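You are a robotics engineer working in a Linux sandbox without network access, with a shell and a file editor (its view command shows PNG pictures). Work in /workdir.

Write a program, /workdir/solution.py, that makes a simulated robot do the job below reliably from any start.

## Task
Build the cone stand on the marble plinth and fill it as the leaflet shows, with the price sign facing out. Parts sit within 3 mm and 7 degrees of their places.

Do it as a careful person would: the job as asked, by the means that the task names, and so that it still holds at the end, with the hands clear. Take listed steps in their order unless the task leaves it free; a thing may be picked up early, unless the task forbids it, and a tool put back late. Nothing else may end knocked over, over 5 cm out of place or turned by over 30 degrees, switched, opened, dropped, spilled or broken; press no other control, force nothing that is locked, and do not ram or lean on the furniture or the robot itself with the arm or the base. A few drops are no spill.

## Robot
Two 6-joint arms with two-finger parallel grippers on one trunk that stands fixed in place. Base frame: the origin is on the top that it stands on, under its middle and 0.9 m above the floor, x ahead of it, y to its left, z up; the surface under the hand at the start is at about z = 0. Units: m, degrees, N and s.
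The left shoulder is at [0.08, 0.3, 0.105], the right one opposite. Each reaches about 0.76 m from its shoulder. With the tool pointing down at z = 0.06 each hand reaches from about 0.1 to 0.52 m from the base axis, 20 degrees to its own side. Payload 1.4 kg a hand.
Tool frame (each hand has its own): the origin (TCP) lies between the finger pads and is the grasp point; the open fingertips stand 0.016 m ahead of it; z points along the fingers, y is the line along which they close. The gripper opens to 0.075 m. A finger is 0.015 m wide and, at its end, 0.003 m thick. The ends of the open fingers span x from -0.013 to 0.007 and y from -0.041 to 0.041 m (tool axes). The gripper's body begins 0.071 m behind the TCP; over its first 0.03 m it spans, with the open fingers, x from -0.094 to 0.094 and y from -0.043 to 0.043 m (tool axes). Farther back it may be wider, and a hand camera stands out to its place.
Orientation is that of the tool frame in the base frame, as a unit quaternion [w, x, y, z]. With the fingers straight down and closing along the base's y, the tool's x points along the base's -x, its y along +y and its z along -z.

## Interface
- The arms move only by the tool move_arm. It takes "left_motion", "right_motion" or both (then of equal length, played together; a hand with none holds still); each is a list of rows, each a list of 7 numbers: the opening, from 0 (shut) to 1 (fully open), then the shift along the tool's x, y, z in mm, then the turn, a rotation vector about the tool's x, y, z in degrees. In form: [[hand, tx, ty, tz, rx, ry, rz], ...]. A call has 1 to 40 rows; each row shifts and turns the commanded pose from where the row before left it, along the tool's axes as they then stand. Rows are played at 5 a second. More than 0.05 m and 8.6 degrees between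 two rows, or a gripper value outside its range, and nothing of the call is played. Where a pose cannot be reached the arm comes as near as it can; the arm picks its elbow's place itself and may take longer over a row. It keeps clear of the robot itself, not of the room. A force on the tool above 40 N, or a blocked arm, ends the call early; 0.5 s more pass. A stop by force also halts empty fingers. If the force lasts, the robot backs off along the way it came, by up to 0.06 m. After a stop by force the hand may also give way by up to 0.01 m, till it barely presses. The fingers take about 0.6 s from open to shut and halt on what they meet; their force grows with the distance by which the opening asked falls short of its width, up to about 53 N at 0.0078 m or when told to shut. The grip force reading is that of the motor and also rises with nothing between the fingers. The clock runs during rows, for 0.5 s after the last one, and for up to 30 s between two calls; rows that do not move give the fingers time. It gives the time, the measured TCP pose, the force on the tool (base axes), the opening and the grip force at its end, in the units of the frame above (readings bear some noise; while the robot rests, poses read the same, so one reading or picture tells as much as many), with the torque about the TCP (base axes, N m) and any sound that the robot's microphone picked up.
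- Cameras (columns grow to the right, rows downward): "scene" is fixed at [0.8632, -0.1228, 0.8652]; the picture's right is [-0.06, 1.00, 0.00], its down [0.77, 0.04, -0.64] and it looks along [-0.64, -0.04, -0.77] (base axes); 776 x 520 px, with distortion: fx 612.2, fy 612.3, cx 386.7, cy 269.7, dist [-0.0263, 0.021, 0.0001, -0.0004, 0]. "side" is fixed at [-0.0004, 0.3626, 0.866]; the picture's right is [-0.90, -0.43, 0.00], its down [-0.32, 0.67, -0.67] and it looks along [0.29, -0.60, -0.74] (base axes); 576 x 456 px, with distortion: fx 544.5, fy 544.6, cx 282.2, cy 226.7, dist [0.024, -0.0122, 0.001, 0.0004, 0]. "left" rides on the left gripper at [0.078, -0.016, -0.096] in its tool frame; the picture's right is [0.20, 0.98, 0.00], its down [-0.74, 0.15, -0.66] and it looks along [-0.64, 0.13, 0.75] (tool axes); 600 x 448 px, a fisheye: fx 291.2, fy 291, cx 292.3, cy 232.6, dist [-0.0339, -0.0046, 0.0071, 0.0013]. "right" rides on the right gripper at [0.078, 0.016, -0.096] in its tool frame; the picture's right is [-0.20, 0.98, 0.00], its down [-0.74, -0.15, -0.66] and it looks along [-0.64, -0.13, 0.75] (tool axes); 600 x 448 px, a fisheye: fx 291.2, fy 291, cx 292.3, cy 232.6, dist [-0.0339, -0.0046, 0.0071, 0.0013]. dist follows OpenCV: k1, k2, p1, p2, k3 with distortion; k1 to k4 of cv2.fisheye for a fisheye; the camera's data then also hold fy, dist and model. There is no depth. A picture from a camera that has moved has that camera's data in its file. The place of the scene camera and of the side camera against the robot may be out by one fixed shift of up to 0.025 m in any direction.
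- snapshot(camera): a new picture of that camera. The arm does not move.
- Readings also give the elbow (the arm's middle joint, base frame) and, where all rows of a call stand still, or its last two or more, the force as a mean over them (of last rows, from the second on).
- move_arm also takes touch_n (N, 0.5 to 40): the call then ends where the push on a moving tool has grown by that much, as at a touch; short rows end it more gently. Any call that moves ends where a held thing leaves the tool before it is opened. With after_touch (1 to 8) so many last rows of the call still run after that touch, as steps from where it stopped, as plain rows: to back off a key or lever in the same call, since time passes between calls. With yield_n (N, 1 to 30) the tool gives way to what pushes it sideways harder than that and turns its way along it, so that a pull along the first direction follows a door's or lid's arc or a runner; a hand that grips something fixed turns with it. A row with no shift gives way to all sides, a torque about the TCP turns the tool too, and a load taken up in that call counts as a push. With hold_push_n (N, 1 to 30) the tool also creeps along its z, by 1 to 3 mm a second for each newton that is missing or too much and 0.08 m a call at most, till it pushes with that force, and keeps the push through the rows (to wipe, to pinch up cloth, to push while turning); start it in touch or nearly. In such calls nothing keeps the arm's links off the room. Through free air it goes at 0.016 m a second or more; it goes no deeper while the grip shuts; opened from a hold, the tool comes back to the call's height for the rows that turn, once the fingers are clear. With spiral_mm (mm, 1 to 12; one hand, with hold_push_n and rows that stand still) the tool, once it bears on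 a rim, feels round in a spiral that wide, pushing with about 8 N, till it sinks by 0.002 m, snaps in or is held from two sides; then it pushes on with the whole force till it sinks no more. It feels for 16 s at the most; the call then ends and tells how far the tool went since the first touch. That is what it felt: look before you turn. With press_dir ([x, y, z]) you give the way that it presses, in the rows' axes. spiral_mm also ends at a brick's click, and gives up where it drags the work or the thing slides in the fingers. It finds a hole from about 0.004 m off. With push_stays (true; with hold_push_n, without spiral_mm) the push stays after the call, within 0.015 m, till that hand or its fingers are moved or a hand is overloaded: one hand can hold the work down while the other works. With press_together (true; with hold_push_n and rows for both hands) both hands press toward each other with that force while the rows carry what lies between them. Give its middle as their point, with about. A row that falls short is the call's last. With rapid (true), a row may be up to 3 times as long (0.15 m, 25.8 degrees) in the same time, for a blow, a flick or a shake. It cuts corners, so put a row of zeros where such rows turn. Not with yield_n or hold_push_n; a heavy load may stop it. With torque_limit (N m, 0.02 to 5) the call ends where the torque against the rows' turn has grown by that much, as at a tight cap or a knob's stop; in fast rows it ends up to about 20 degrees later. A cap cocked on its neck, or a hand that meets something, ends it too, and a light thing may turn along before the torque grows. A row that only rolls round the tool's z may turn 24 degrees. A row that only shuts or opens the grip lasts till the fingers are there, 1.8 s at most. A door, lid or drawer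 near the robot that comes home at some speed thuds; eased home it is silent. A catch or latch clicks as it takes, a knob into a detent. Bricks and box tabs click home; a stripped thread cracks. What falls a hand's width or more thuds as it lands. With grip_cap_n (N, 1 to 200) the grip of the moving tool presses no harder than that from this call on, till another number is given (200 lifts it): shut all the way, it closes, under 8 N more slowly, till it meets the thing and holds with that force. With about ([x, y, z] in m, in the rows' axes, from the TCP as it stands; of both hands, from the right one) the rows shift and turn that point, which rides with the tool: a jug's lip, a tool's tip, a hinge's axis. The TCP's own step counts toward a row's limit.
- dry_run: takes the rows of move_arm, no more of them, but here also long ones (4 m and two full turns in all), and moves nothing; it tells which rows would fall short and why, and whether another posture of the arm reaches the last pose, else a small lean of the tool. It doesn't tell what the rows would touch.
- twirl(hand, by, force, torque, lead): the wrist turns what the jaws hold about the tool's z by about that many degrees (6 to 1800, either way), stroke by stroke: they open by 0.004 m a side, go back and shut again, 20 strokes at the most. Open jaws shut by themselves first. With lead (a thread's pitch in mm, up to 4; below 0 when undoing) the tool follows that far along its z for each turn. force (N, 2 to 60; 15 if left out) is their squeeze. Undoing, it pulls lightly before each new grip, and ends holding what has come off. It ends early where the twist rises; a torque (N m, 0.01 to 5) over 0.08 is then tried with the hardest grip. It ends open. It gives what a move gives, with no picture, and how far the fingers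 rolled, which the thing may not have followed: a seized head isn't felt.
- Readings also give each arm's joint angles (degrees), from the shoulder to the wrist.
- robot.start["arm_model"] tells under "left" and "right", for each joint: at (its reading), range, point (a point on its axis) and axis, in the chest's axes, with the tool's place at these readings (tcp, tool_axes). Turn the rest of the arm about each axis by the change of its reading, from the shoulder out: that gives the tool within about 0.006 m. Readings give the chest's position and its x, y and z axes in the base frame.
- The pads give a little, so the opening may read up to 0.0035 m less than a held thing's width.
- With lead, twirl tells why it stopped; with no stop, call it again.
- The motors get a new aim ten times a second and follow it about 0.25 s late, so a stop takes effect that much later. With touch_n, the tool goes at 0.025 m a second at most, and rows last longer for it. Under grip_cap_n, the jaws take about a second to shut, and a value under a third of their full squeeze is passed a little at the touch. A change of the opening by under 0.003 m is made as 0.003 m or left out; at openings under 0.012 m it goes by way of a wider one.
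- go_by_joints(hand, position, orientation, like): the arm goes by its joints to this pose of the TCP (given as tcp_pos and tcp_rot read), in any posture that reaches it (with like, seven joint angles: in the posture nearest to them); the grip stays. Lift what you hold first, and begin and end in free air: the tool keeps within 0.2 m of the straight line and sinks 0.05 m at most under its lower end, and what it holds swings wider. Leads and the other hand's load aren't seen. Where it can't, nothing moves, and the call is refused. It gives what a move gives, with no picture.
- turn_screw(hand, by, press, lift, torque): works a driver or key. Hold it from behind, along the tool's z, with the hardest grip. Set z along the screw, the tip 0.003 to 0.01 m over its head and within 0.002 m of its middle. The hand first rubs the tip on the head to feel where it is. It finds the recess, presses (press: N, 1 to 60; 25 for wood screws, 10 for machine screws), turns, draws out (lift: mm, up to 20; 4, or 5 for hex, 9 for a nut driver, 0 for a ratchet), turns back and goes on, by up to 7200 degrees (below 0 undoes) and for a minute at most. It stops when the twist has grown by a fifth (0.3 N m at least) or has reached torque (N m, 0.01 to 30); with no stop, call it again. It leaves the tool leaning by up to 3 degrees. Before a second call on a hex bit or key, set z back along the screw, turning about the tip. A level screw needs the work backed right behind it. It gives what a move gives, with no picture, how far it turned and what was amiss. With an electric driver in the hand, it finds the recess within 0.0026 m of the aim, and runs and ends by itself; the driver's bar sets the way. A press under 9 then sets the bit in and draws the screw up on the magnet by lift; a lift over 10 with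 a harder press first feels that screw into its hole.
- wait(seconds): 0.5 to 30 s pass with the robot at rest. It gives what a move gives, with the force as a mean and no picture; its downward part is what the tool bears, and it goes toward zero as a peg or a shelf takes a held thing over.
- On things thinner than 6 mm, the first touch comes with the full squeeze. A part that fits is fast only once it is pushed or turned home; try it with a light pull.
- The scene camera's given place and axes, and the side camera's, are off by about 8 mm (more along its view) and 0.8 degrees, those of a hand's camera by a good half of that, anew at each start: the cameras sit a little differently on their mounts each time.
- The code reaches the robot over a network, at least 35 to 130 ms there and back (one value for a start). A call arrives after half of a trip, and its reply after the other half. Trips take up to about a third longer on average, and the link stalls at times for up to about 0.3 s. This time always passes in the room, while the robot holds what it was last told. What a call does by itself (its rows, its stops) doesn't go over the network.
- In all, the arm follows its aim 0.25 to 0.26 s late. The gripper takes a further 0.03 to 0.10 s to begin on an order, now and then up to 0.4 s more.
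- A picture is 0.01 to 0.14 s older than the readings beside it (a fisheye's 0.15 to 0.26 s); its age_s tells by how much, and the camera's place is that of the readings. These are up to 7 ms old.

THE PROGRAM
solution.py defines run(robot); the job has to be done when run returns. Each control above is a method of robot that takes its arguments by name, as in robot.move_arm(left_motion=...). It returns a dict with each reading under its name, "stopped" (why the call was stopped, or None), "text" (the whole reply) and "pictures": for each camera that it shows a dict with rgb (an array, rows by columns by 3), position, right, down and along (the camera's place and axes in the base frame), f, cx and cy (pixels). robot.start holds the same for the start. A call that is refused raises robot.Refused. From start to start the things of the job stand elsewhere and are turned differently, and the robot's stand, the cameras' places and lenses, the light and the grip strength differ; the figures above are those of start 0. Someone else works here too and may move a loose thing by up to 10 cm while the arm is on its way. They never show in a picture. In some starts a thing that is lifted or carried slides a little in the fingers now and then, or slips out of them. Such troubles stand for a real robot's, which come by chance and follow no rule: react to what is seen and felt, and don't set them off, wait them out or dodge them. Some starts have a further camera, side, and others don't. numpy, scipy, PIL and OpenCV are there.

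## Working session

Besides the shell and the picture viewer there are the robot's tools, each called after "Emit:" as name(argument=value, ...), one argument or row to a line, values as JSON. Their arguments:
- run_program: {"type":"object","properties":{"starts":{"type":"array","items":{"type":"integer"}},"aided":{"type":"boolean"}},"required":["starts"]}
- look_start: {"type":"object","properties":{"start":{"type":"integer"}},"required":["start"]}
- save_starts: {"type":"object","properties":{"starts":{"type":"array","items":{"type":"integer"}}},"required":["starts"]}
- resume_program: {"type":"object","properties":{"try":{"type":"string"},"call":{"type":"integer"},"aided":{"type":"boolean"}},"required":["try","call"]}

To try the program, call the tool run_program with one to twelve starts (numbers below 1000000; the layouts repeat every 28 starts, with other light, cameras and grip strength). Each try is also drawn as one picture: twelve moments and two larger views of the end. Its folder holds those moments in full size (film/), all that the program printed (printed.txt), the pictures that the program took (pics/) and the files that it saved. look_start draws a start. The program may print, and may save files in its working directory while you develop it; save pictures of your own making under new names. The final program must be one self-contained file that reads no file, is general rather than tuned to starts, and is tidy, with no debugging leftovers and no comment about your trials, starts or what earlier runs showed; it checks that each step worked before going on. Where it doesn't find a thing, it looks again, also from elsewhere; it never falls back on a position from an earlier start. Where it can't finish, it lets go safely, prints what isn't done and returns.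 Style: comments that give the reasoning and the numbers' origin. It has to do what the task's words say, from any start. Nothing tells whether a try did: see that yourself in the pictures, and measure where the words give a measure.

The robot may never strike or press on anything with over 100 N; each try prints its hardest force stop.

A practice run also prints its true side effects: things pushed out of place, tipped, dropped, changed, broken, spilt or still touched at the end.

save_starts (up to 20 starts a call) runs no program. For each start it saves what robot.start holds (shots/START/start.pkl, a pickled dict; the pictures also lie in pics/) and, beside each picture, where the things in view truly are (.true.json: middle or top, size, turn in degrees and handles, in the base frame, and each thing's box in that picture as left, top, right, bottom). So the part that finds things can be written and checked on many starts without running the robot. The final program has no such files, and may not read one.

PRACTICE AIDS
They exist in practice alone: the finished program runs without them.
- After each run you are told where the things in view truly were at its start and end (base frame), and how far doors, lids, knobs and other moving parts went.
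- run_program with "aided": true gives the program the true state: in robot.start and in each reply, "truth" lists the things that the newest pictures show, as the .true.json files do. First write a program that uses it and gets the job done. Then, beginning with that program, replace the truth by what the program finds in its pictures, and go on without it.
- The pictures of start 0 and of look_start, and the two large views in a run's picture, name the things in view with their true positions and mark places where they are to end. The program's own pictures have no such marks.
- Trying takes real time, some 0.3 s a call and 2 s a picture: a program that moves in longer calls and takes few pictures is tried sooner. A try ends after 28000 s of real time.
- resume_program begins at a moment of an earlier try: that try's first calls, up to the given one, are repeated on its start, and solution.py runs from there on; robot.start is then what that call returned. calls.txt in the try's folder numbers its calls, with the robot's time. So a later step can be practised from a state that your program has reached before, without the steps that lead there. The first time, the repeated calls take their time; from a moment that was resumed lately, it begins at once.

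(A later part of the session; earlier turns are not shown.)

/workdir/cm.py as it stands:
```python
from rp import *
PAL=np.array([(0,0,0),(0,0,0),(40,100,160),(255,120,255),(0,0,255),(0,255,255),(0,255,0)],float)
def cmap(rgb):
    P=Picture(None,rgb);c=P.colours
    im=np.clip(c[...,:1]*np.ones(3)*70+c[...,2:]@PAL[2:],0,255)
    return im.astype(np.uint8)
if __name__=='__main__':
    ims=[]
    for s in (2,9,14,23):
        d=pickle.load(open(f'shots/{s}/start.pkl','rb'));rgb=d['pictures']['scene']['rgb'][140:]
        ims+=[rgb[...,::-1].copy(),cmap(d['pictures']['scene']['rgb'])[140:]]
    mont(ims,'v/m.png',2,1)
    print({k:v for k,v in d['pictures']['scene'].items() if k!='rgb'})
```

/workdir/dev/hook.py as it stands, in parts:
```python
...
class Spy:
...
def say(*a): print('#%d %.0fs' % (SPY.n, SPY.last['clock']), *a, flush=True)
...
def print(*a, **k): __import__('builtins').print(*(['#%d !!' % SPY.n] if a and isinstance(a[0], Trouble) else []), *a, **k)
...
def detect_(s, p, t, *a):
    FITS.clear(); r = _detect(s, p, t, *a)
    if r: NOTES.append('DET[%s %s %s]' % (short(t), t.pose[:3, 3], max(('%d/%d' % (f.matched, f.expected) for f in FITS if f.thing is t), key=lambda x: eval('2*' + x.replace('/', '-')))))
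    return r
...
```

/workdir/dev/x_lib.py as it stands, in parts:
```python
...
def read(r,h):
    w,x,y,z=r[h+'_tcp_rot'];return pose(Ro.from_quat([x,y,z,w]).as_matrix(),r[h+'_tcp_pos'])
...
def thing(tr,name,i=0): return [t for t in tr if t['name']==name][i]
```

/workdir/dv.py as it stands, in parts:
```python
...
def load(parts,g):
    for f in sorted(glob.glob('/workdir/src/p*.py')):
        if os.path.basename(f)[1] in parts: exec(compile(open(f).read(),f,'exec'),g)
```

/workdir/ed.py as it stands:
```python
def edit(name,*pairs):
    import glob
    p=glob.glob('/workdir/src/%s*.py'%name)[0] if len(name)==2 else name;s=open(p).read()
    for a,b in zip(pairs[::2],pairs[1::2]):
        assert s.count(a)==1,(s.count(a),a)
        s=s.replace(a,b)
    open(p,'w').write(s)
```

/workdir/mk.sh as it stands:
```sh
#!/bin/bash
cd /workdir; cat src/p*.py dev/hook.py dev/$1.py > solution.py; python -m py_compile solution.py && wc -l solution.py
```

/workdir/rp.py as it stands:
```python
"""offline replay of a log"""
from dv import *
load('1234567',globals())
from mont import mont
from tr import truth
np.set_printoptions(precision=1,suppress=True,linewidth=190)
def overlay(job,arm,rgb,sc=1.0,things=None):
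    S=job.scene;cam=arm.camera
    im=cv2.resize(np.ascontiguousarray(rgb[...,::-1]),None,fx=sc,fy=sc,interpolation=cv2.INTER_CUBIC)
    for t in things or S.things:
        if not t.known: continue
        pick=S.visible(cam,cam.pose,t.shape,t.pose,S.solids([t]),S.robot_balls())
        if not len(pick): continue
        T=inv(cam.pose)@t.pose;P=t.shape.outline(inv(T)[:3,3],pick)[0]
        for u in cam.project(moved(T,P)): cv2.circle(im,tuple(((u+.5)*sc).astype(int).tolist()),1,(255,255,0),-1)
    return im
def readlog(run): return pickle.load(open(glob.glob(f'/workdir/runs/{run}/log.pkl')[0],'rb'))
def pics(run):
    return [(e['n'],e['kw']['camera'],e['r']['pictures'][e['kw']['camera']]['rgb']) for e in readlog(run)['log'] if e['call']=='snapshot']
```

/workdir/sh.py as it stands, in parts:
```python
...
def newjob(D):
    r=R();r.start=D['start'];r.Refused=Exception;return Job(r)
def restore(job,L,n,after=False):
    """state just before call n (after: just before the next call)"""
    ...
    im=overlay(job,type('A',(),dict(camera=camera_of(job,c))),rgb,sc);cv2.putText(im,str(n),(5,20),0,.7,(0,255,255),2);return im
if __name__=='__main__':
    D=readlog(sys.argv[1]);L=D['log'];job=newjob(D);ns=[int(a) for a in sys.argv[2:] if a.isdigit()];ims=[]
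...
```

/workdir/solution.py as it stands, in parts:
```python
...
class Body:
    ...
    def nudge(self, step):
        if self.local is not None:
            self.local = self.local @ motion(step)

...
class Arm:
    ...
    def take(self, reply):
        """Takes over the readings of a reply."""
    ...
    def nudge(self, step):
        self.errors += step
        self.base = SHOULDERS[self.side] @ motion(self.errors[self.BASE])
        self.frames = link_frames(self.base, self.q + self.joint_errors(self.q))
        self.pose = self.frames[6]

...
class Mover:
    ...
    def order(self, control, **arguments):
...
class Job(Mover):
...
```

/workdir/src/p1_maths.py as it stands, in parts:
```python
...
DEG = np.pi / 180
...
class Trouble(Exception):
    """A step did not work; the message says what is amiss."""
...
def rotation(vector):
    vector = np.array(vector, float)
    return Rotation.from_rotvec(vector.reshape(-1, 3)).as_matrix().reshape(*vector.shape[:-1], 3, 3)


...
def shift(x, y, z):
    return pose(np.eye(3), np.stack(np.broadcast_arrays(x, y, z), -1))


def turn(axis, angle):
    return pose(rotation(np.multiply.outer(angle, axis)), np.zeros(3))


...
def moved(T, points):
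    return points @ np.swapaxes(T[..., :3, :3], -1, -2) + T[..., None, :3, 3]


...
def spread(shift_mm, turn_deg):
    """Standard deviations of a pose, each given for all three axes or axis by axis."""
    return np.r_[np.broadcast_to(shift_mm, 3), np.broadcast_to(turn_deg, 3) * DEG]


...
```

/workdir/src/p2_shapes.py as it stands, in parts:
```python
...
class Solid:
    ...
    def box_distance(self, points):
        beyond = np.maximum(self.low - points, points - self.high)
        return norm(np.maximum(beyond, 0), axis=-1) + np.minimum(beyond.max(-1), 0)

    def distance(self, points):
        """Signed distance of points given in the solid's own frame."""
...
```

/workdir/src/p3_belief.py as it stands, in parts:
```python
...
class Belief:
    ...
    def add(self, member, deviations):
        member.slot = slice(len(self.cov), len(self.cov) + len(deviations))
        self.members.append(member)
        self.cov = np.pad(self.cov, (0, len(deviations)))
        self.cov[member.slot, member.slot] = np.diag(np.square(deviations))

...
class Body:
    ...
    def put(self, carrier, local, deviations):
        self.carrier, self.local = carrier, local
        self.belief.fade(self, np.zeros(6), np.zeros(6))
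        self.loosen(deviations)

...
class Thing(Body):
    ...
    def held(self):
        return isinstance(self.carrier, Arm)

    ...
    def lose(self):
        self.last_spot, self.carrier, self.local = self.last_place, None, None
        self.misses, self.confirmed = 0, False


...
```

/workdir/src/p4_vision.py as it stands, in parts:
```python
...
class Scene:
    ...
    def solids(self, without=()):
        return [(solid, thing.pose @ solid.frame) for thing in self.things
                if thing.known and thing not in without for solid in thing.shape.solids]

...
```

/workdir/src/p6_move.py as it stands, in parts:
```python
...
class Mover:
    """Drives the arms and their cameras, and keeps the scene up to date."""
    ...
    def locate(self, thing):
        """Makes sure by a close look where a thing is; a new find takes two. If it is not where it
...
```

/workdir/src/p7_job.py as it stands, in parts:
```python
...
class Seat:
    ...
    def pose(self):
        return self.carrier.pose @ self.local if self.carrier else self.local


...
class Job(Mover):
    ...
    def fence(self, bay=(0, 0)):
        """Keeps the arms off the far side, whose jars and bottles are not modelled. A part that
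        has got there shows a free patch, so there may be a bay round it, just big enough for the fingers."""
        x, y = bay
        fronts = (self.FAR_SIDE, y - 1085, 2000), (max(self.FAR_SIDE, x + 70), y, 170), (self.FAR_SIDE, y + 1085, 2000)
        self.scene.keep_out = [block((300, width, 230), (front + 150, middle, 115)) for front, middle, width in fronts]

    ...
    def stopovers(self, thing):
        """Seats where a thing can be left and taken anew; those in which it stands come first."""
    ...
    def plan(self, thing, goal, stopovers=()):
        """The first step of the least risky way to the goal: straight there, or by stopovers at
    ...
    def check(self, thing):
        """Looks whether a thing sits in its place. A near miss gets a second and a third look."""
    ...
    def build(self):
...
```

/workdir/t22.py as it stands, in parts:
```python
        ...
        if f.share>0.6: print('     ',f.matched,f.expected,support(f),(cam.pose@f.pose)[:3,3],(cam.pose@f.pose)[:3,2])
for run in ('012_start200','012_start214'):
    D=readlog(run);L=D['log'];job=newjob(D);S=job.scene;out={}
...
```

```bash
cd /workdir; export OMP_NUM_THREADS=1 OPENBLAS_NUM_THREADS=1; cat > t31.py <<'E'
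"""plans for dropped plates: thing count"""
from sh import *
import re
rng=np.random.default_rng(int(sys.argv[3]) if len(sys.argv)>3 else 0)
def settle(S,t,T):
    B=t.shape.balls;sol=[(s,inv(f)) for s,f in S.solids([t]) if s.box_distance(moved(inv(f),T[None,:3,3]))[0]<260]
    def height(Ts):
        z=np.full(len(Ts),130.);P=moved(Ts,B[:,:3])
        for _ in range(14):
            Q=P+z[:,None,None]*Z;d=Q[...,2]-B[:,3]
            for s,b in sol: d=np.minimum(d,s.distance(moved(b,Q))-B[:,3])
            z-=d.min(1)
        return z
    best=T
    for sd in (15,8,4,2,1):
        c=pose(rotation(np.c_[rng.normal(0,sd*DEG,(30,2)),np.zeros(30)]*(np.arange(30)>0)[:,None])@best[:3,:3],T[:3,3]);h=height(c);best=c[h.argmin()]
    return shift(0,0,h.min())@best
if __name__=='__main__':
  name=sys.argv[1]
  for run in ('013_start228','013_start232','013_start242','013_start243','013_start248','012_start214','012_start204','012_start198'):
    D=readlog(run);L=D['log'];job=newjob(D);S=job.scene;job.fence();t=[t for t in S.things if t.name.startswith(name)][0]
    ln=[l for l in open(f'runs/{run}/printed.txt') if 'PLACE '+t.name+' goal' in l][0];n=int(ln.split()[0][1:])
    for k in range(int(sys.argv[2])):
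        restore(job,L,n,True)
        for u,i in zip(job.uprights,L[n].get('slots',(0,1))): job.goals[u]=job.end_slots[i]
        a=t.pose[:2,3];b=job.goals[t].pose[:2,3];t.carrier.held=None
        xy=a+(b-a)*rng.uniform(0,.9)+rng.normal(0,35,2)
        T=settle(S,t,shift(*xy,0)@turn(Z,rng.uniform(0,7))@pose(t.shape.rests[rng.integers(len(t.shape.rests))][:3,:3],np.zeros(3)))
        t.put(None,T,spread(1,1));t0=time.time();st=job.plan(t,job.goals[t],job.stopovers(t));G=t.shape.grasps
        nrm=T[:3,2] if name=='shelf' else T[:3,1]
        print(run[-3:],T[:3,3],'tilt %2.0f'%(np.arccos(abs(nrm[2]))/DEG),'risk %.1f'%st.risk,st.arm.side,'direct' if st.seat is job.goals[t] else 'via '+(st.seat.carrier.name if st.seat.carrier else 'bare'),G.tools[st.grasp][:3,3],st.tool[:3,2],'%.0fs'%(time.time()-t0),flush=True)
E
(python t31.py price 4 > v/mc_sign.txt 2>&1 &) ; python t31.py first 3 > v/mc_up.txt 2>&1; python t31.py shelf 2 > v/mc_sh.txt 2>&1; sleep 5; cat v/mc_sign.txt; echo; cat v/mc_up.txt; echo; cat v/mc_sh.txt
```

```text
228 [ 305.3 -365.1   14.2] tilt 29 risk 18.3 right via bare [ 0.  14.5 13.1] [-0.   0.2 -1. ] 5s
228 [ 284.5 -371.    13.2] tilt 27 risk 17.4 right via bare [  0. -15.  17.] [-0.   0.5 -0.9] 4s
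228 [ 368.1 -481.6   12.9] tilt  0 risk 13.9 right via cone board [  0.  -13.   24.5] [ 0.5  0.2 -0.9] 1s
228 [ 385.1 -517.1   19.9] tilt 18 risk 12.1 right via cone board [  0.  -14.5  20.9] [ 0.  0. -1.] 1s
232 [ 327.9 -275.6   19.8] tilt 18 risk 7.4 left via cone board [  0.  -15.6  17. ] [ 0.4 -0.6 -0.7] 2s
232 [ 287.  -216.6   12.8] tilt  0 risk 9.4 right via cone board [ 0.  14.5 20.9] [-0.   0.3 -1. ] 2s
232 [ 372.  -203.7   19. ] tilt 16 risk 8.8 right via cone board [ 0.  14.5 20.9] [ 0.  -0.2 -1. ] 2s
232 [ 268.3 -109.7   10. ] tilt 14 risk inf right direct [ 0.   2.9 16.2] [ 0.1  0.  -1. ] 0s
242 [ 186.6 -397.2   26.9] tilt  0 risk inf right direct [ 0.   2.9 16.2] [-0.2  0.1  1. ] 0s
242 [ 199.5 -411.9   24.5] tilt 29 risk 36.7 right via bare [ 0. 15.  8.] [-0.5 -0.  -0.9] 4s
242 [ 135.9 -187.9    3.8] tilt  2 risk 38.3 left via cone board [  0.  -12.1  11.2] [ 0.  -0.2 -1. ] 4s
242 [ 151.7 -102.6   98.4] tilt 56 risk 12.2 left via cone board [ 0.  -8.8 25.8] [ 0.4 -0.4 -0.8] 1s
243 [ 340.4 -499.1   12.9] tilt  0 risk 12.6 right via bare [ 0. 15. 17.] [ 0.  0. -1.] 5s
243 [ 369.4 -519.1   12.9] tilt  0 risk 12.6 right via bare [ 0. 15. 17.] [ 0.  0. -1.] 5s
243 [ 343.5 -504.6   12.9] tilt  0 risk 12.2 right via bare [ 0. 15. 17.] [ 0.  0. -1.] 5s
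243 [ 396.7 -500.8   24.2] tilt 30 risk 4.3 right via cone board [ 0.  -2.9 17.8] [ 0.2  0.1 -1. ] 1s
248 [ 246.6 -296.9    8.5] tilt 13 risk 6.1 right via parts board [ 0.   8.8 25.8] [-0.3  0.5 -0.8] 1s
248 [ 198.1 -521.4   26.8] tilt  0 risk 9.4 right via cone board [  0.  -10.8  23.3] [-0.1 -0.5 -0.9] 2s
248 [ 310.2 -161.6  140.5] tilt 22 risk 7.7 right via parts board [ 0.  12.7 29.7] [ 0.2  0.4 -0.9] 1s
248 [ 292.6 -243.6   96.6] tilt 71 risk 7.5 right via parts board [ 0.   8.8 16.8] [ 0.9  0.1 -0.5] 1s
214 [ 235.2 -217.6    3. ] tilt  0 risk 17.4 right via bare [  0. -15.  17.] [ 0.  0. -1.] 4s
214 [ 349.  -473.1   18.8] tilt 15 risk 14.8 right via cone board [ 0.  14.5 20.9] [-0.2 -0.1 -1. ] 2s
214 [ 202.1 -109.2  140.1] tilt 37 risk 5.9 left direct [-9.   0.  36.6] [ 0.1 -0.8 -0.6] 0s
214 [ 330.1 -286.3    3. ] tilt  0 risk 14.8 right via cone board [ 0.  14.5 20.9] [ 0.   0.3 -1. ] 2s
204 [ 400.5 -283.1   21.7] tilt 23 risk 16.5 right via bare [ 0. 15. 17.] [-0.  -0.4 -0.9] 4s
204 [ 342.5 -224.    12.8] tilt  0 risk 12.1 right via bare [  0. -15.  17.] [ 0.  0. -1.] 4s
204 [ 380.9 -187.5   19.9] tilt 16 risk 12.7 right via cone board [ 0.  14.5 20.9] [ 0.3 -0.2 -0.9] 3s
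204 [298.9 -39.    3. ] tilt  0 risk inf right direct [ 0.   2.9 16.2] [-0.2  0.2  1. ] 0s
198 [260.9  43.2 127.2] tilt 57 risk 5.6 left direct [ 0.  -2.6  9.5] [-0.3 -0.9 -0.2] 1s
198 [236.4 -85.6   9. ] tilt 14 risk 9.6 right via parts board [  0.  -10.6  27.6] [-0.3  0.5 -0.8] 2s
198 [200.1 -45.1  27.4] tilt 74 risk inf right direct [ 0.   2.9 16.2] [-0.3 -0.9 -0.2] 4s
198 [ 255.3 -245.1   12.8] tilt  0 risk 11.8 right via parts board [ 0.  15.6 17. ] [-0.1  0.5 -0.9] 3s

228 [ 328.  -404.2   11.9] tilt 12 risk 9.4 right via bare [  0. -15.  36.] [ 0.  -0.2 -1. ] 3s
228 [ 330.7 -501.1   35.8] tilt  0 risk 9.2 right direct [  0.  -13.   43.5] [ 0.4 -0.3 -0.9] 1s
228 [ 318.5 -441.6   27.5] tilt 23 risk 9.9 right via bare [ 0. 15. 36.] [ 0.  -0.4 -0.9] 2s
232 [ 271.9 -177.    35.6] tilt  0 risk 11.3 right via bare [ 0.  14.5 32.1] [ 0.  -0.3 -1. ] 2s
232 [ 319.1 -178.7   35.7] tilt  0 risk 0.5 left direct [ 0.   2.6 37.5] [-0.1 -0.5 -0.9] 0s
232 [302.5 -43.3  25.2] tilt  0 risk 8.6 left direct [  0.  -12.7  48.7] [ 0.3 -0.6 -0.7] 1s
242 [ 259.8 -232.7    3. ] tilt  0 risk 9.8 right via bare [  0. -15.  36.] [-0.  0. -1.] 2s
242 [ 328.3 -529.6   27. ] tilt  0 risk 10.0 right via bare [ 0. 15. 36.] [ 0.  0. -1.] 2s
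242 [209.5 -42.4  25.1] tilt  0 risk 10.0 left direct [  0.  -14.5  39.9] [-0.2 -0.2 -1. ] 2s
243 [ 370.2 -356.7   14.2] tilt 26 risk 11.2 right via bare [  0. -15.  36.] [ 0.   0.4 -0.9] 2s
243 [ 289.  -501.3   35.5] tilt  3 risk 9.1 right via bare [  0. -15.  36.] [-0.  0. -1.] 3s
243 [ 295.9 -553.8   23.5] tilt 14 risk 9.1 right via bare [ 0. 15. 36.] [ 0.  -0.2 -1. ] 2s
248 [ 327.  -465.3   31. ] tilt  7 risk 10.5 right via bare [-0. 15. -3.] [-0.1  0.1 -1. ] 2s
248 [ 307.8 -472.2   22. ] tilt 16 risk 10.9 right via bare [-0. 15. -3.] [-0.  -0.3 -1. ] 2s
248 [ 269.8 -463.8   20. ] tilt 16 risk 10.1 right via bare [  0. -15.  36.] [-0.1 -0.3 -1. ] 2s
214 [ 296.6 -410.5   35.7] tilt  0 risk 9.9 right via bare [ 0. 15. 36.] [ 0. -0. -1.] 2s
214 [ 299.8 -539.2   26.9] tilt  0 risk 4.0 right direct [  0.  -13.   43.5] [-0.3 -0.4 -0.9] 0s
214 [ 258.7 -158.4   16.9] tilt 29 risk 11.6 right via bare [ 0.  14.5 32.1] [-0.3  0.4 -0.9] 2s
204 [ 227.2 -153.1   26.7] tilt 33 risk 12.3 left via bare [ 0. 15. 36.] [-0.  -0.5 -0.8] 3s
204 [ 220.6 -199.3   35.8] tilt  0 risk inf right direct [-2.9  0.  23.2] [ 0.  1. -0.] 3s
204 [ 224.3 -127.5   12.9] tilt  0 risk 14.8 left via bare [  0.  -14.5  32.1] [ 0.2 -0.1 -1. ] 3s
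198 [ 216.8 -202.5   35.8] tilt  0 risk 12.9 right via bare [ 0.  14.5 39.9] [ 0.1  0.3 -1. ] 3s
198 [205.2 -64.2  14.5] tilt 20 risk 14.6 right via bare [-0. 15. -3.] [ 0.   0.3 -0.9] 3s
198 [162.2   1.5  25.2] tilt  0 risk 14.3 right via bare [-0. 15. -3.] [ 0.  0. -1.] 3s

228 [ 279.9 -299.1   70.9] tilt 38 risk 0.1 right direct [0.8 0.  2.9] [ 0.3 -0.4 -0.9] 0s
228 [ 291.2 -390.8   49.1] tilt 38 risk inf right direct [-36.9  -0.    0.8] [-0.7 -0.6 -0.3] 0s
232 [ 236.5 -134.5   37.4] tilt 19 risk 0.5 left direct [-0.8  0.   2.9] [-0.1 -0.3 -0.9] 0s
232 [ 211.2 -134.3   22.5] tilt  9 risk 1.4 left direct [33.2  0.   2.9] [ 0.2 -0.1 -1. ] 0s
242 [ 240.2 -244.1    4. ] tilt  0 risk 3.2 right direct [-4.7  0.  17.4] [ 0.3 -0.1 -1. ] 0s
242 [174.3 -75.6  26.2] tilt  0 risk 3.0 left direct [-4.7  0.  17.4] [-0.2 -0.1 -1. ] 0s
243 [ 361.1 -368.8   56.8] tilt 30 risk 1.0 right direct [-33.2  -0.    2.9] [ 0.1 -0.6 -0.8] 0s
243 [ 338.6 -483.2   23.2] tilt 14 risk 2.6 right direct [ 3.9  0.  14.5] [ 0.3 -0.  -0.9] 0s
248 [ 281.4 -204.4   69.2] tilt 41 risk 0.1 right direct [0. 0. 3.] [ 0.6  0.1 -0.8] 0s
248 [ 310.9 -299.    73.2] tilt 32 risk 0.1 right direct [0. 0. 3.] [ 0.3  0.4 -0.9] 0s
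214 [ 219.6 -346.4   19. ] tilt 10 risk 1.2 right direct [-2.3  0.   8.7] [ 0.2  0.  -1. ] 0s
214 [ 229.7 -396.2   24.3] tilt  5 risk 1.2 right direct [-2.3  0.   8.7] [ 0.2  0.  -1. ] 0s
204 [ 322.3 -157.2   22.6] tilt 17 risk 3.4 right direct [-4.7  0.  17.4] [ 0.2 -0.3 -0.9] 0s
204 [ 311.1 -199.8   20.6] tilt  5 risk 1.8 left direct [4.5 0.  7.8] [-0.3 -0.5 -0.8] 0s
198 [ 248.3 -181.5   20.5] tilt  4 risk 1.6 right direct [-2.3  0.   8.7] [ 0.1  0.2 -1. ] 0s
198 [ 289.7 -143.3   18.5] tilt  4 risk 1.9 left direct [-3.2  0.  12.1] [-0.2 -0.2 -0.9] 0s
```

```bash
cd /workdir; grep -H '^real' runs/013*/printed.txt; ls -l --time-style=full-iso runs/013*/printed.txt runs/013*/solution.py | awk '{print $7,$9}' | sort; cat > mkr.py <<'E'
"""solution.py that goes on from the state after call n of a logged try: mkr.py run n [dev main]"""
import sys,pickle,base64,zlib,glob,numpy as np
run,n=sys.argv[1],int(sys.argv[2]);main=sys.argv[3] if len(sys.argv)>3 else 'm3'
D=pickle.load(open(f'runs/{run}/log.pkl','rb'));L=D['log'];start=dict(D['start'])
start['pictures']={k:{**v,'rgb':np.zeros_like(v['rgb'])} for k,v in start['pictures'].items()};start.pop('truth',None)
e={k:v for k,v in L[n].items() if k not in('r','kw')};e['cov']=[f['cov'] for f in L[:n+1] if 'cov' in f][-1]
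last={k:v for k,v in [f['r'] for f in L[:n] if 'left_tcp_pos' in f['r']][-1].items() if k not in('pictures','truth')}
spots={}
for f in L[:n]:
    for k,v in f.get('things',{}).items(): spots[k]=v[2][:2,3]
blob=base64.b64encode(zlib.compress(pickle.dumps((start,e,last,spots,n)))).decode()
src=''.join(open(f).read() for f in sorted(glob.glob('src/p*.py')))+open('dev/hook.py').read()+open(f'dev/{main}.py').read()
src+='''
import base64,zlib
START,E,LAST,SPOTS,N=pickle.loads(zlib.decompress(base64.b64decode(%r)))
_init=Spy.__init__
def init_(s,robot): _init(s,robot);s.start=START;s.last=LAST
Spy.__init__=init_
def explore_(job):
    S=job.scene;names={t.name:t for t in S.things};names.update({a.side:a for a in S.arms});names[None]=None
    for a in S.arms:
        a.q=None;a.take(LAST);a.errors=E['err'][a.side].copy();a.nudge(0);a.command=E['cmd'][a.side];a.grip=E['grip'][a.side]
    S.overview.local=E['over']
    for t in S.things:
        t.misses,t.confirmed=E['flags'][t.name];t.carrier=t.local=None
        if t.name in E['things']:
            c,t.local,_=E['things'][t.name];t.carrier=names[c]
            if t.held: t.carrier.held=t
        else: t.last_spot=SPOTS.get(t.name)
    S.belief.cov=E['cov'].copy();job.done={names[k] for k in E['done']}
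    for u,i in zip(job.uprights,E['slots']): job.goals[u]=job.end_slots[i]
    job.fence();job.order(job.robot.wait,seconds=.5)
Job.explore=explore_;Job.calibrate=lambda s:None
'''%blob
open('solution.py','w').write(src);compile(src,'s','exec');print(len(src))
E
python mkr.py 013_start232 401
```

```text
runs/013_start228/printed.txt:real 2495 s, cpu 146 s
runs/013_start232/printed.txt:real 2514 s, cpu 179 s
runs/013_start237/printed.txt:real 2720 s, cpu 405 s
runs/013_start242/printed.txt:real 2499 s, cpu 104 s
runs/013_start243/printed.txt:real 3858 s, cpu 194 s
runs/013_start248/printed.txt:real 2317 s, cpu 100 s
13:26:07.288030010 runs/013_start232/solution.py
13:26:08.895948150 runs/013_start242/solution.py
13:26:09.195941764 runs/013_start228/solution.py
13:26:11.755884925 runs/013_start237/solution.py
13:26:54.772814613 runs/013_start243/solution.py
13:26:55.605620599 runs/013_start248/solution.py
14:05:33.482347178 runs/013_start248/printed.txt
14:07:45.554352749 runs/013_start228/printed.txt
14:07:49.198352903 runs/013_start242/printed.txt
14:08:01.958353441 runs/013_start232/printed.txt
14:11:32.694811401 runs/013_start237/printed.txt
14:31:14.354412170 runs/013_start243/printed.txt
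270152
```

Emit:
resume_program(
  try="013_start232",
  call=401,
  aided=true,
)

```text
start 232: the program ran to its end; ended at 1651 s after 173 calls; force stops 0; side effects: none; picture: runs/014_start232/film.png
truly, at the start (base frame, m): marble plinth middle [0.253, 0.062, 0.011], turned -163.0 degrees; pink upright middle [0.233, -0.315, 0.054], turned 0.0 degrees; pink upright middle [0.323, -0.315, 0.054], turned 0.0 degrees; white holed shelf middle [0.313, -0.195, 0.028], turned 0.0 degrees; price sign middle [0.413, -0.315, 0.036], turned -90.0 degrees; red snack cone middle [0.361, 0.276, 0.027], turned -45.0 degrees; yellow snack cone middle [0.568, 0.371, 0.067], turned -151.0 degrees; green snack cone middle [0.571, 0.306, 0.023], turned -104.0 degrees; wooden cone board middle [0.403, 0.355, 0.03], turned -90.0 degrees; wooden parts board middle [0.313, -0.245, 0.012], turned -90.0 degrees; water bottle cap middle [0.382, 0.512, 0.007], turned -90.0 degrees; water bottle middle [0.678, 0.404, 0.106], turned -98.0 degrees; leaflet middle [0.549, -0.02, 0.133], turned -90.0 degrees; purple mug middle [0.705, -0.39, 0.046], turned 13.0 degrees; small black dish middle [0.755, -0.175, 0.015], turned -90.0 degrees
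truly, at the end (base frame, m): marble plinth middle [0.221, -0.019, 0.011], turned -162.0 degrees; pink upright middle [0.116, -0.069, 0.052], turned 108.0 degrees; pink upright middle [0.335, 0.003, 0.052], turned 108.0 degrees; white holed shelf middle [0.226, -0.033, 0.082], turned 18.0 degrees; price sign middle [0.209, 0.018, 0.034], turned -162.0 degrees; red snack cone middle [0.29, -0.012, 0.075], turned 17.0 degrees; yellow snack cone middle [0.225, -0.032, 0.075], turned 88.0 degrees; green snack cone middle [0.161, -0.056, 0.075], turned 153.0 degrees; water bottle cap middle [0.382, 0.512, 0.007], turned -90.0 degrees; wooden cone board middle [0.403, 0.355, 0.03], turned -90.0 degrees
truly, parts that move: gas lighter trigger slides from 0 (shut) to 6 (open) mm: -0 at the start, -0 to -0 on the way, -0 at the end
  held gap 56.8 grip 57
#123 1471s plan price sign 1.1 right direct 0s
#123 1471s PLACE price sign goal [207.3  13.1  34.5] release 7
#127 1491s look r pl+26/27(1) prsi+24/25(0) | slid [ 0.  -0.   0.  -0.  -0.1  0. ] sd [0.4 0.9 1.1 1.9 0.8 0.6] at [-3.6 -1.5 31.6 -0.6  0.5 -0.4]
#129 1493s look r pl+27/28(0) prsi?0/9(-1) | slid [ 0.  -0.   0.  -0.  -0.1  0. ] sd [0.4 0.9 1.1 1.9 0.8 0.6] at [-0.4  0.9 29.   0.3 -0.1 -0.1]
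#129 1493s WATCH
#132 1508s look l pl+76/85(2) prsi+64/80(3) | slid [-0.2 -0.4  1.  -0.4 -1.   0.9] sd [0.6 0.5 0.3 0.9 0.6 0.5] at [ 0.3  1.5 29.7  1.3  0.2  0.8]
#136 1513s look r pl+16/20(3) prsi?0/0(-1) | slid [-0.3 -0.4  1.  -0.4 -1.   0.9] sd [0.6 0.5 0.5 0.9 0.6 0.6] at [ 1.2 -0.5 16.5  0.  -0.1  0.1]
#137 1513s look l pl+66/74(0) prsi+67/76(1) | slid [-0.2 -0.4  1.  -0.5 -1.2  1.2] sd [0.5 0.5 0.3 0.7 0.5 0.4] at [ 1.2 -0.6 16.5  0.2 -0.   0.4]
#143 1520s look r pl+17/21(0) prsi?0/0(-1) | slid [-0.2 -0.4  1.1 -0.5 -1.2  1.2] sd [0.5 0.5 0.4 0.8 0.5 0.4] at [-0.6  0.5 16.7 -0.   0.2 -0.3]
#144 1520s look l pl+64/78(0) prsi+72/82(1) | slid [-0.2 -0.5  1.2 -0.5 -1.2  1.3] sd [0.5 0.5 0.3 0.7 0.4 0.4] at [-0.5  0.6 16.9  0.   0.3 -0.1]
#147 1524s   inserted to 7.1
#148 1524s look r pl?18/19(0) prsi?0/0(-1) | slid [-0.2 -0.5  1.2 -0.5 -1.2  1.3] sd [0.6 0.9 0.9 1.8 0.4 0.4] at [-0.4 -0.2  6.9 -0.2  0.2 -0.2]
#149 1524s look l pl+62/72(1) prsi+52/60(1) | slid [-0.2 -0.5  1.6 -0.6 -1.   1.3] sd [0.5 0.6 0.4 1.3 0.4 0.3] at [-0.4 -0.3  7.3 -0.4  0.3 -0.1]
#154 1543s look r pl+30/30(1) prsi?0/9(-1)
#160 1583s look l pl+66/69(2) prsi+115/123(1)
#160 1583s sits price sign True [ 0.2  0.  -0.3 -2.   1.   2. ]
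#160 1583s REVIEW
#165 1614s look r pl+81/84(1)
#168 1626s look r pl+49/49(3)
#171 1638s look r pl+67/69(1)
The stand is built and filled.
right [-2.96, -2.76, -1.39, -0.23, -1.05, -0.58] [-0.4, 0.46, -0.3, 0.74, 0.21, 1.08] [0.0, 0.04, 0.06, 0.45, 0.73, 0.0] [0.0, 0.0, -0.0, -0.0, 0.0, -0.0] [-0.08, 5.0, -1.61, -0.01, -0.23, -0.0]
left [2.8, -1.02, -2.49, 0.23, -1.33, -0.05] [-0.03, 0.6, -0.29, 0.05, -2.57, -1.02] [0.0, 0.05, 0.05, 0.4, 0.8, 0.0] [0.0, 0.0, -0.0, -0.0, 0.0, 0.0] [-2.98, 2.03, 2.0, -0.3, -0.06, -0.14]
   pl [219.2 -25.    0.3] pabo [ 308.  -252.2   -0.2] cobo [406.9 348.1  -0. ] le [547.3 -29.8   0. ] sh [223.4 -38.3  82.5] fiup [333.5  -4.1  52.6] seup [113.3 -73.1  52. ] prsi [207.4  13.4  34.3] reco [288.6 -18.2  73.2] yeco [222.9 -39.4  73.2] grco [158.8 -59.9  72.9] boca [ 380.2 -468.6    0. ]
real 958 s, cpu 55 s
```

```bash
cd /workdir; head -75 runs/014_start232/printed.txt | cut -c1-210
```

```text
#4 1166s look s pl+52/57(3) grco-24/78(0)>25/78(1)
#7 1177s look r pl+90/96(3)
#9 1185s look r pl+73/73(1) DET[prsi [ 413.  -250.6   18.9] 49/64]
#12 1198s look r prsi+59/88(22)
#14 1206s look r prsi+44/77(6)
#14 1206s plan price sign 21.4 right via 3s
#14 1206s PICK price sign right at [ 409.1 -253.5   21.5] grasp [ 0.  14.5  4.1] y [1. 0. 0.] z [ 0.  -1.   0.3] w 57.0 tool z [ 0.3  0.4 -0.9] lift 28
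#17 1217s look r prsi+50/72(3)
#20 1220s look r prsi+47/73(5)
#26 1228s look r prsi+55/77(1)
#29 1233s look r prsi+72/75(11) local [ 6.2 -0.2 16.2] | slid [ 0.  0. -0. -0. -0. -0.] sd [0.6 0.7 0.8 0.4 0.5 0.5]
#29 1233s   held gap 56.8 grip 57
#29 1233s plan price sign 9.9 right via 4s
#29 1233s PLACE price sign stopover [236.6 138.8   3. ] release 1.5
#32 1252s look r pl+52/58(1) | slid [ 0.  -0.1  0.5 -0.  -0.7 -0. ] sd [0.4 0.6 0.6 0.4 0.3 0.3]
#34 1254s look r pl+51/55(1) | slid [-0.  -0.1  0.5 -0.  -0.6 -0. ] sd [0.3 0.5 0.5 0.3 0.3 0.3]
#36 1256s look r pl+46/51(0) | slid [-0.  -0.1  0.6 -0.  -0.8 -0. ] sd [0.4 0.4 0.5 0.3 0.2 0.2]
#39 1260s   inserted to 1.2
#42 1264s look r pl+64/67(1) prsi+91/93(1)
#48 1301s look l pl+45/48(1) prsi+85/86(9)
#48 1301s plan price sign 9.7 left via 1s
#48 1301s PICK price sign left at [236.1 139.7   2.9] grasp [ 0.  13.  24.5] y [1. 0. 0.] z [ 0.  -0.9 -0.5] w 57.0 tool z [-0.4 -0.3 -0.9] lift 28
#52 1317s look l pl+44/47(2) prsi+89/91(1)
#54 1320s look l pl+36/39(1) prsi+87/90(2)
#59 1326s look l pl+29/29(1) prsi+85/90(3)
#62 1330s look l pl+45/46(0) prsi+18/72(1)>72/75(81) local [13.7  0.1 25.9] | slid [ 0. -0. -0. -0. -0. -0.] sd [0.4 0.9 0.4 1.8 0.4 0.9]
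#62 1330s   held gap 56.8 grip 58
#62 1330s plan price sign 8.2 left via 2s
#62 1330s PLACE price sign stopover [ 317.  -322.3   36. ] release 0
#66 1352s look l pabo?0/6(-1) prsi+68/78(1) | slid [ 0.3  0.1 -0.4  0.3 -0.5  0.1] sd [1.6 1.  1.7 1.4 0.3 0.8]
#67 1352s look l pabo?0/6(-1) prsi+66/76(0) | slid [ 0.4  0.1 -0.5  0.4 -0.5  0.2] sd [1.6 1.  1.7 1.1 0.3 0.7]
#67 1352s WATCH
#69 1362s look r pl+52/60(0) prsi+126/136(1) | slid [-0.2 -0.   0.2  0.1  0.4  0.4] sd [0.8 0.8 0.9 0.5 0.4 0.5]
#76 1370s look l pabo?0/7(-1) prsi+71/76(1) DET[boca [ 391.2 -525.    -0. ] 30/31] | slid [-0.1  0.   0.2  0.1  0.4  0.1] sd [1.1 0.7 0.9 0.5 0.3 0.5]
#77 1370s look r pl+59/62(2) pabo+80/93(1) prsi+111/135(6) | slid [-0.4  0.   0.1  0.1  1.   0.2] sd [0.7 0.6 0.7 0.4 0.3 0.3]
#82 1376s look l pabo?0/7(-1) prsi+61/76(1) DET[boca [ 376.2 -467.4    0. ] 25/30] | slid [-0.3 -0.   0.1  0.1  1.   0.1] sd [1.1 0.8 1.1 0.5 0.3 0.4]
#83 1376s look r pl+58/62(1) pabo+77/93(1) prsi+120/135(3) | slid [-0.2 -0.   0.1  0.1  0.8  0.1] sd [0.7 0.6 0.8 0.4 0.2 0.3]
#89 1384s look l pabo?0/7(-1) prsi+73/76(0) | slid [-0.2 -0.   0.2  0.   0.8  0. ] sd [1.  0.7 0.9 0.5 0.2 0.3]
#90 1384s look r pl+54/61(4) pabo+81/92(1) prsi+121/135(2) | slid [-0.2 -0.   0.2  0.   0.8  0.1] sd [0.7 0.6 0.7 0.4 0.2 0.3]
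#100 1410s   inserted to 1.1
#101 1410s look l pabo?0/7(-1) prsi+42/57(0) | slid [-0.4 -0.  -0.1  0.   0.9  0.1] sd [4.3 2.5 4.4 1.6 0.7 0.7]
#102 1410s look r pl+60/62(1) pabo+72/86(1) prsi+91/117(9) | slid [-1.8 -0.   0.6  0.1  4.1  0.1] sd [1.  1.2 1.5 0.7 0.4 0.4]
#106 1423s look l prsi+65/71(1)
#111 1450s look r prsi+98/124(3) boca?0/38(0)>9/38(13)
#111 1450s plan price sign 0.7 right direct 0s
#111 1450s PICK price sign right at [ 318.  -321.1   36.4] grasp [ 0.  0. 20.] y [1. 0. 0.] z [ 0.  0. -1.] w 57.0 tool z [-0.  0. -1.] lift 28
#114 1460s look r prsi+54/62(2)
#116 1462s look r prsi+60/64(2)
#120 1466s look r prsi+59/68(2)
#123 1471s look r prsi+52/58(1) local [-0.7 -0.  18.6] | slid [ 0.  0.  0.  0. -0.  0.] sd [0.8 0.7 0.8 0.5 0.8 0.6]
#123 1471s   held gap 56.8 grip 57
#123 1471s plan price sign 1.1 right direct 0s
#123 1471s PLACE price sign goal [207.3  13.1  34.5] release 7
#127 1491s look r pl+26/27(1) prsi+24/25(0) | slid [ 0.  -0.   0.  -0.  -0.1  0. ] sd [0.4 0.9 1.1 1.9 0.8 0.6] at [-3.6 -1.5 31.6 -0.6  0.5 -0.4]
#129 1493s look r pl+27/28(0) prsi?0/9(-1) | slid [ 0.  -0.   0.  -0.  -0.1  0. ] sd [0.4 0.9 1.1 1.9 0.8 0.6] at [-0.4  0.9 29.   0.3 -0.1 -0.1]
#129 1493s WATCH
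#132 1508s look l pl+76/85(2) prsi+64/80(3) | slid [-0.2 -0.4  1.  -0.4 -1.   0.9] sd [0.6 0.5 0.3 0.9 0.6 0.5] at [ 0.3  1.5 29.7  1.3  0.2  0.8]
#136 1513s look r pl+16/20(3) prsi?0/0(-1) | slid [-0.3 -0.4  1.  -0.4 -1.   0.9] sd [0.6 0.5 0.5 0.9 0.6 0.6] at [ 1.2 -0.5 16.5  0.  -0.1  0.1]
#137 1513s look l pl+66/74(0) prsi+67/76(1) | slid [-0.2 -0.4  1.  -0.5 -1.2  1.2] sd [0.5 0.5 0.3 0.7 0.5 0.4] at [ 1.2 -0.6 16.5  0.2 -0.   0.4]
#143 1520s look r pl+17/21(0) prsi?0/0(-1) | slid [-0.2 -0.4  1.1 -0.5 -1.2  1.2] sd [0.5 0.5 0.4 0.8 0.5 0.4] at [-0.6  0.5 16.7 -0.   0.2 -0.3]
#144 1520s look l pl+64/78(0) prsi+72/82(1) | slid [-0.2 -0.5  1.2 -0.5 -1.2  1.3] sd [0.5 0.5 0.3 0.7 0.4 0.4] at [-0.5  0.6 16.9  0.   0.3 -0.1]
#147 1524s   inserted to 7.1
#148 1524s look r pl?18/19(0) prsi?0/0(-1) | slid [-0.2 -0.5  1.2 -0.5 -1.2  1.3] sd [0.6 0.9 0.9 1.8 0.4 0.4] at [-0.4 -0.2  6.9 -0.2  0.2 -0.2]
#149 1524s look l pl+62/72(1) prsi+52/60(1) | slid [-0.2 -0.5  1.6 -0.6 -1.   1.3] sd [0.5 0.6 0.4 1.3 0.4 0.3] at [-0.4 -0.3  7.3 -0.4  0.3 -0.1]
#154 1543s look r pl+30/30(1) prsi?0/9(-1)
#160 1583s look l pl+66/69(2) prsi+115/123(1)
#160 1583s sits price sign True [ 0.2  0.  -0.3 -2.   1.   2. ]
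#160 1583s REVIEW
#165 1614s look r pl+81/84(1)
#168 1626s look r pl+49/49(3)
#171 1638s look r pl+67/69(1)
The stand is built and filled.
right [-2.96, -2.76, -1.39, -0.23, -1.05, -0.58] [-0.4, 0.46, -0.3, 0.74, 0.21, 1.08] [0.0, 0.04, 0.06, 0.45, 0.73, 0.0] [0.0, 0.0, -0.0, -0.0, 0.0, -0.0] [-0.08, 5.0, -1.61, -0.01, -0.23, -0.0]
left [2.8, -1.02, -2.49, 0.23, -1.33, -0.05] [-0.03, 0.6, -0.29, 0.05, -2.57, -1.02] [0.0, 0.05, 0.05, 0.4, 0.8, 0.0] [0.0, 0.0, -0.0, -0.0, 0.0, 0.0] [-2.98, 2.03, 2.0, -0.3, -0.06, -0.14]
   pl [219.2 -25.    0.3] pabo [ 308.  -252.2   -0.2] cobo [406.9 348.1  -0. ] le [547.3 -29.8   0. ] sh [223.4 -38.3  82.5] fiup [333.5  -4.1  52.6] seup [113.3 -73.1  52. ] prsi [207.4  13.4  34.3] reco [288.
```

View /workdir/runs/014_start232/film.png

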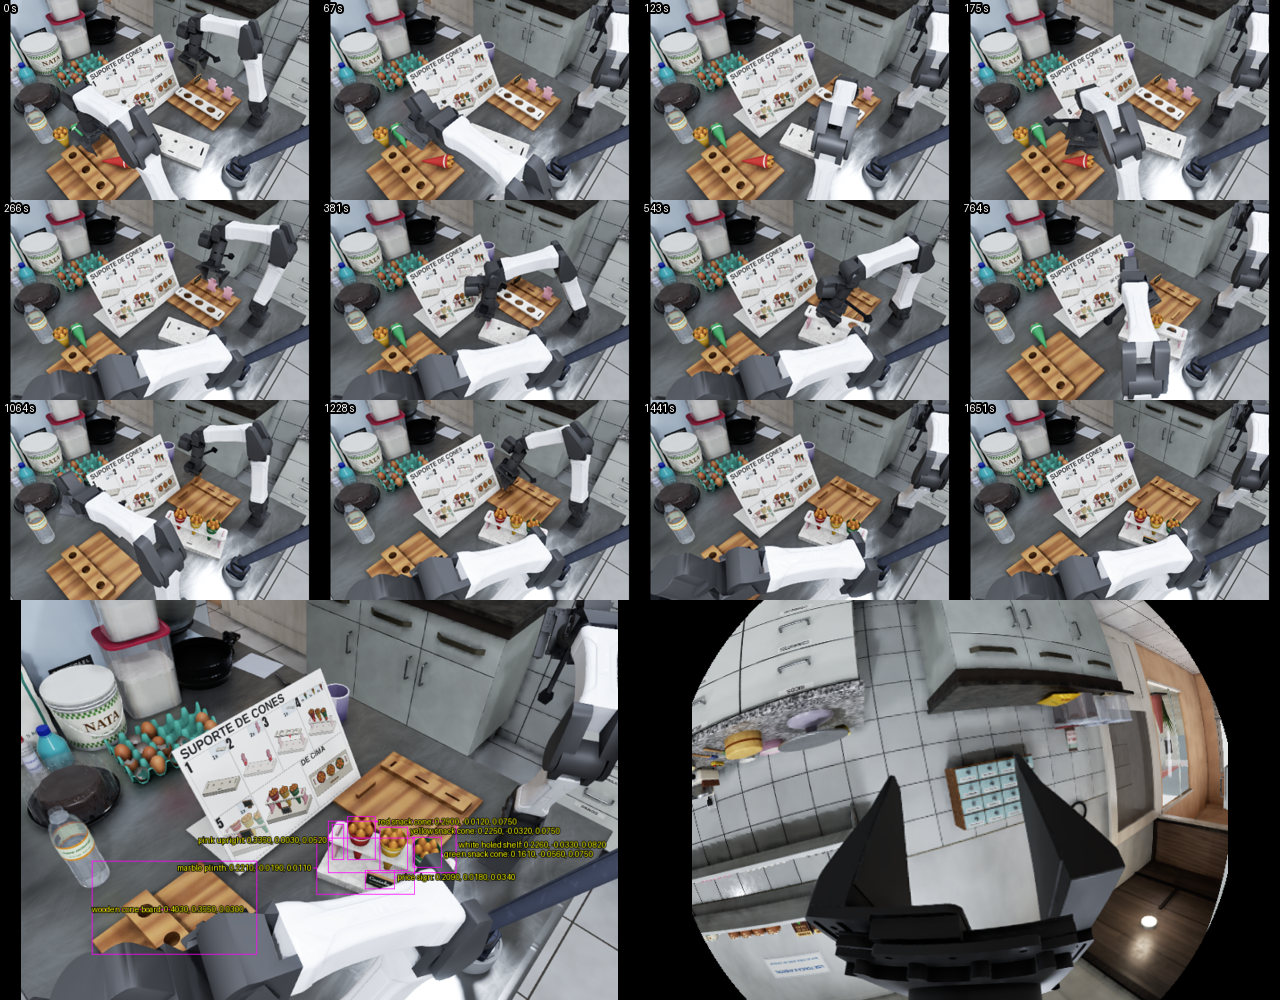

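```bash
cd /workdir; python - <<'E'
from ed import edit
edit('p1','''    """A step did not work; the message says what is amiss."""
''','''    """A step did not work; the message says what is amiss."""
    weight = 1  # how much it counts toward giving up


class NotFound(Trouble):
    """A search of the whole table was in vain."""
    weight = 4
''')
edit('p6',"raise Trouble(f'the {thing.name} cannot be found')","raise NotFound(f'the {thing.name} cannot be found')")
edit('p7',"self.failures[thing] += 1\n","self.failures[thing] += trouble.weight\n",
'''        for other in self.scene.things:  # whatever has been moved may be in the way
            if other.confirmed and other.misses > 1 and not other.held and other is not thing:
                if other is self.cap:  # too small to be worth a search; it is found again in passing
                    other.lose()
                else:
                    self.check(other) if other in self.done else self.locate(other)
''','''        if self.cap.known and not self.cap.is_sure and self.cap.misses:
            self.cap.lose()  # too small to be worth a search; it is found again in passing
        for other in self.scene.things:  # whatever has been moved may be in the way
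            if other.confirmed and other.misses > 1 and not other.held and other is not thing:
                self.check(other) if other in self.done else self.locate(other)
''')
E
cat > dev/m5.py <<'E'
# recovery practice: lets go of each plate once while it is carried; the cones are left out
_play = Mover.play
DROP = {'first upright', 'shelf', 'price sign'}
def play_(s, arm, commands, rest=2, **k):
    if arm.held and arm.held.name in DROP and len(commands) > 14:
        DROP.discard(arm.held.name); n = int(len(commands) * np.random.default_rng(int(arm.pose[0, 3] * 1000)).uniform(.12, .85))
        _play(s, arm, commands[:n], 0); t = arm.held; say('DROP', t.name, t.pose[:3, 3])
        arm.grip = 1; _play(s, arm, [], 4); arm.grip = 0
        return _play(s, arm, [], 6)
    return _play(s, arm, commands, rest, **k)
Mover.play = play_
def main(job):
    for c in job.cones: del job.goals[c]; job.done.add(c)
    job.build()
E
python - <<'E'
import sys;sys.path.insert(0,'/workdir')
from ed import edit
edit('/workdir/dev/hook.py',"t.pose[:3, 3], max((","t.pose[:3, 3], max((")
E
./mk.sh m5
```

```text
2177 solution.py
```

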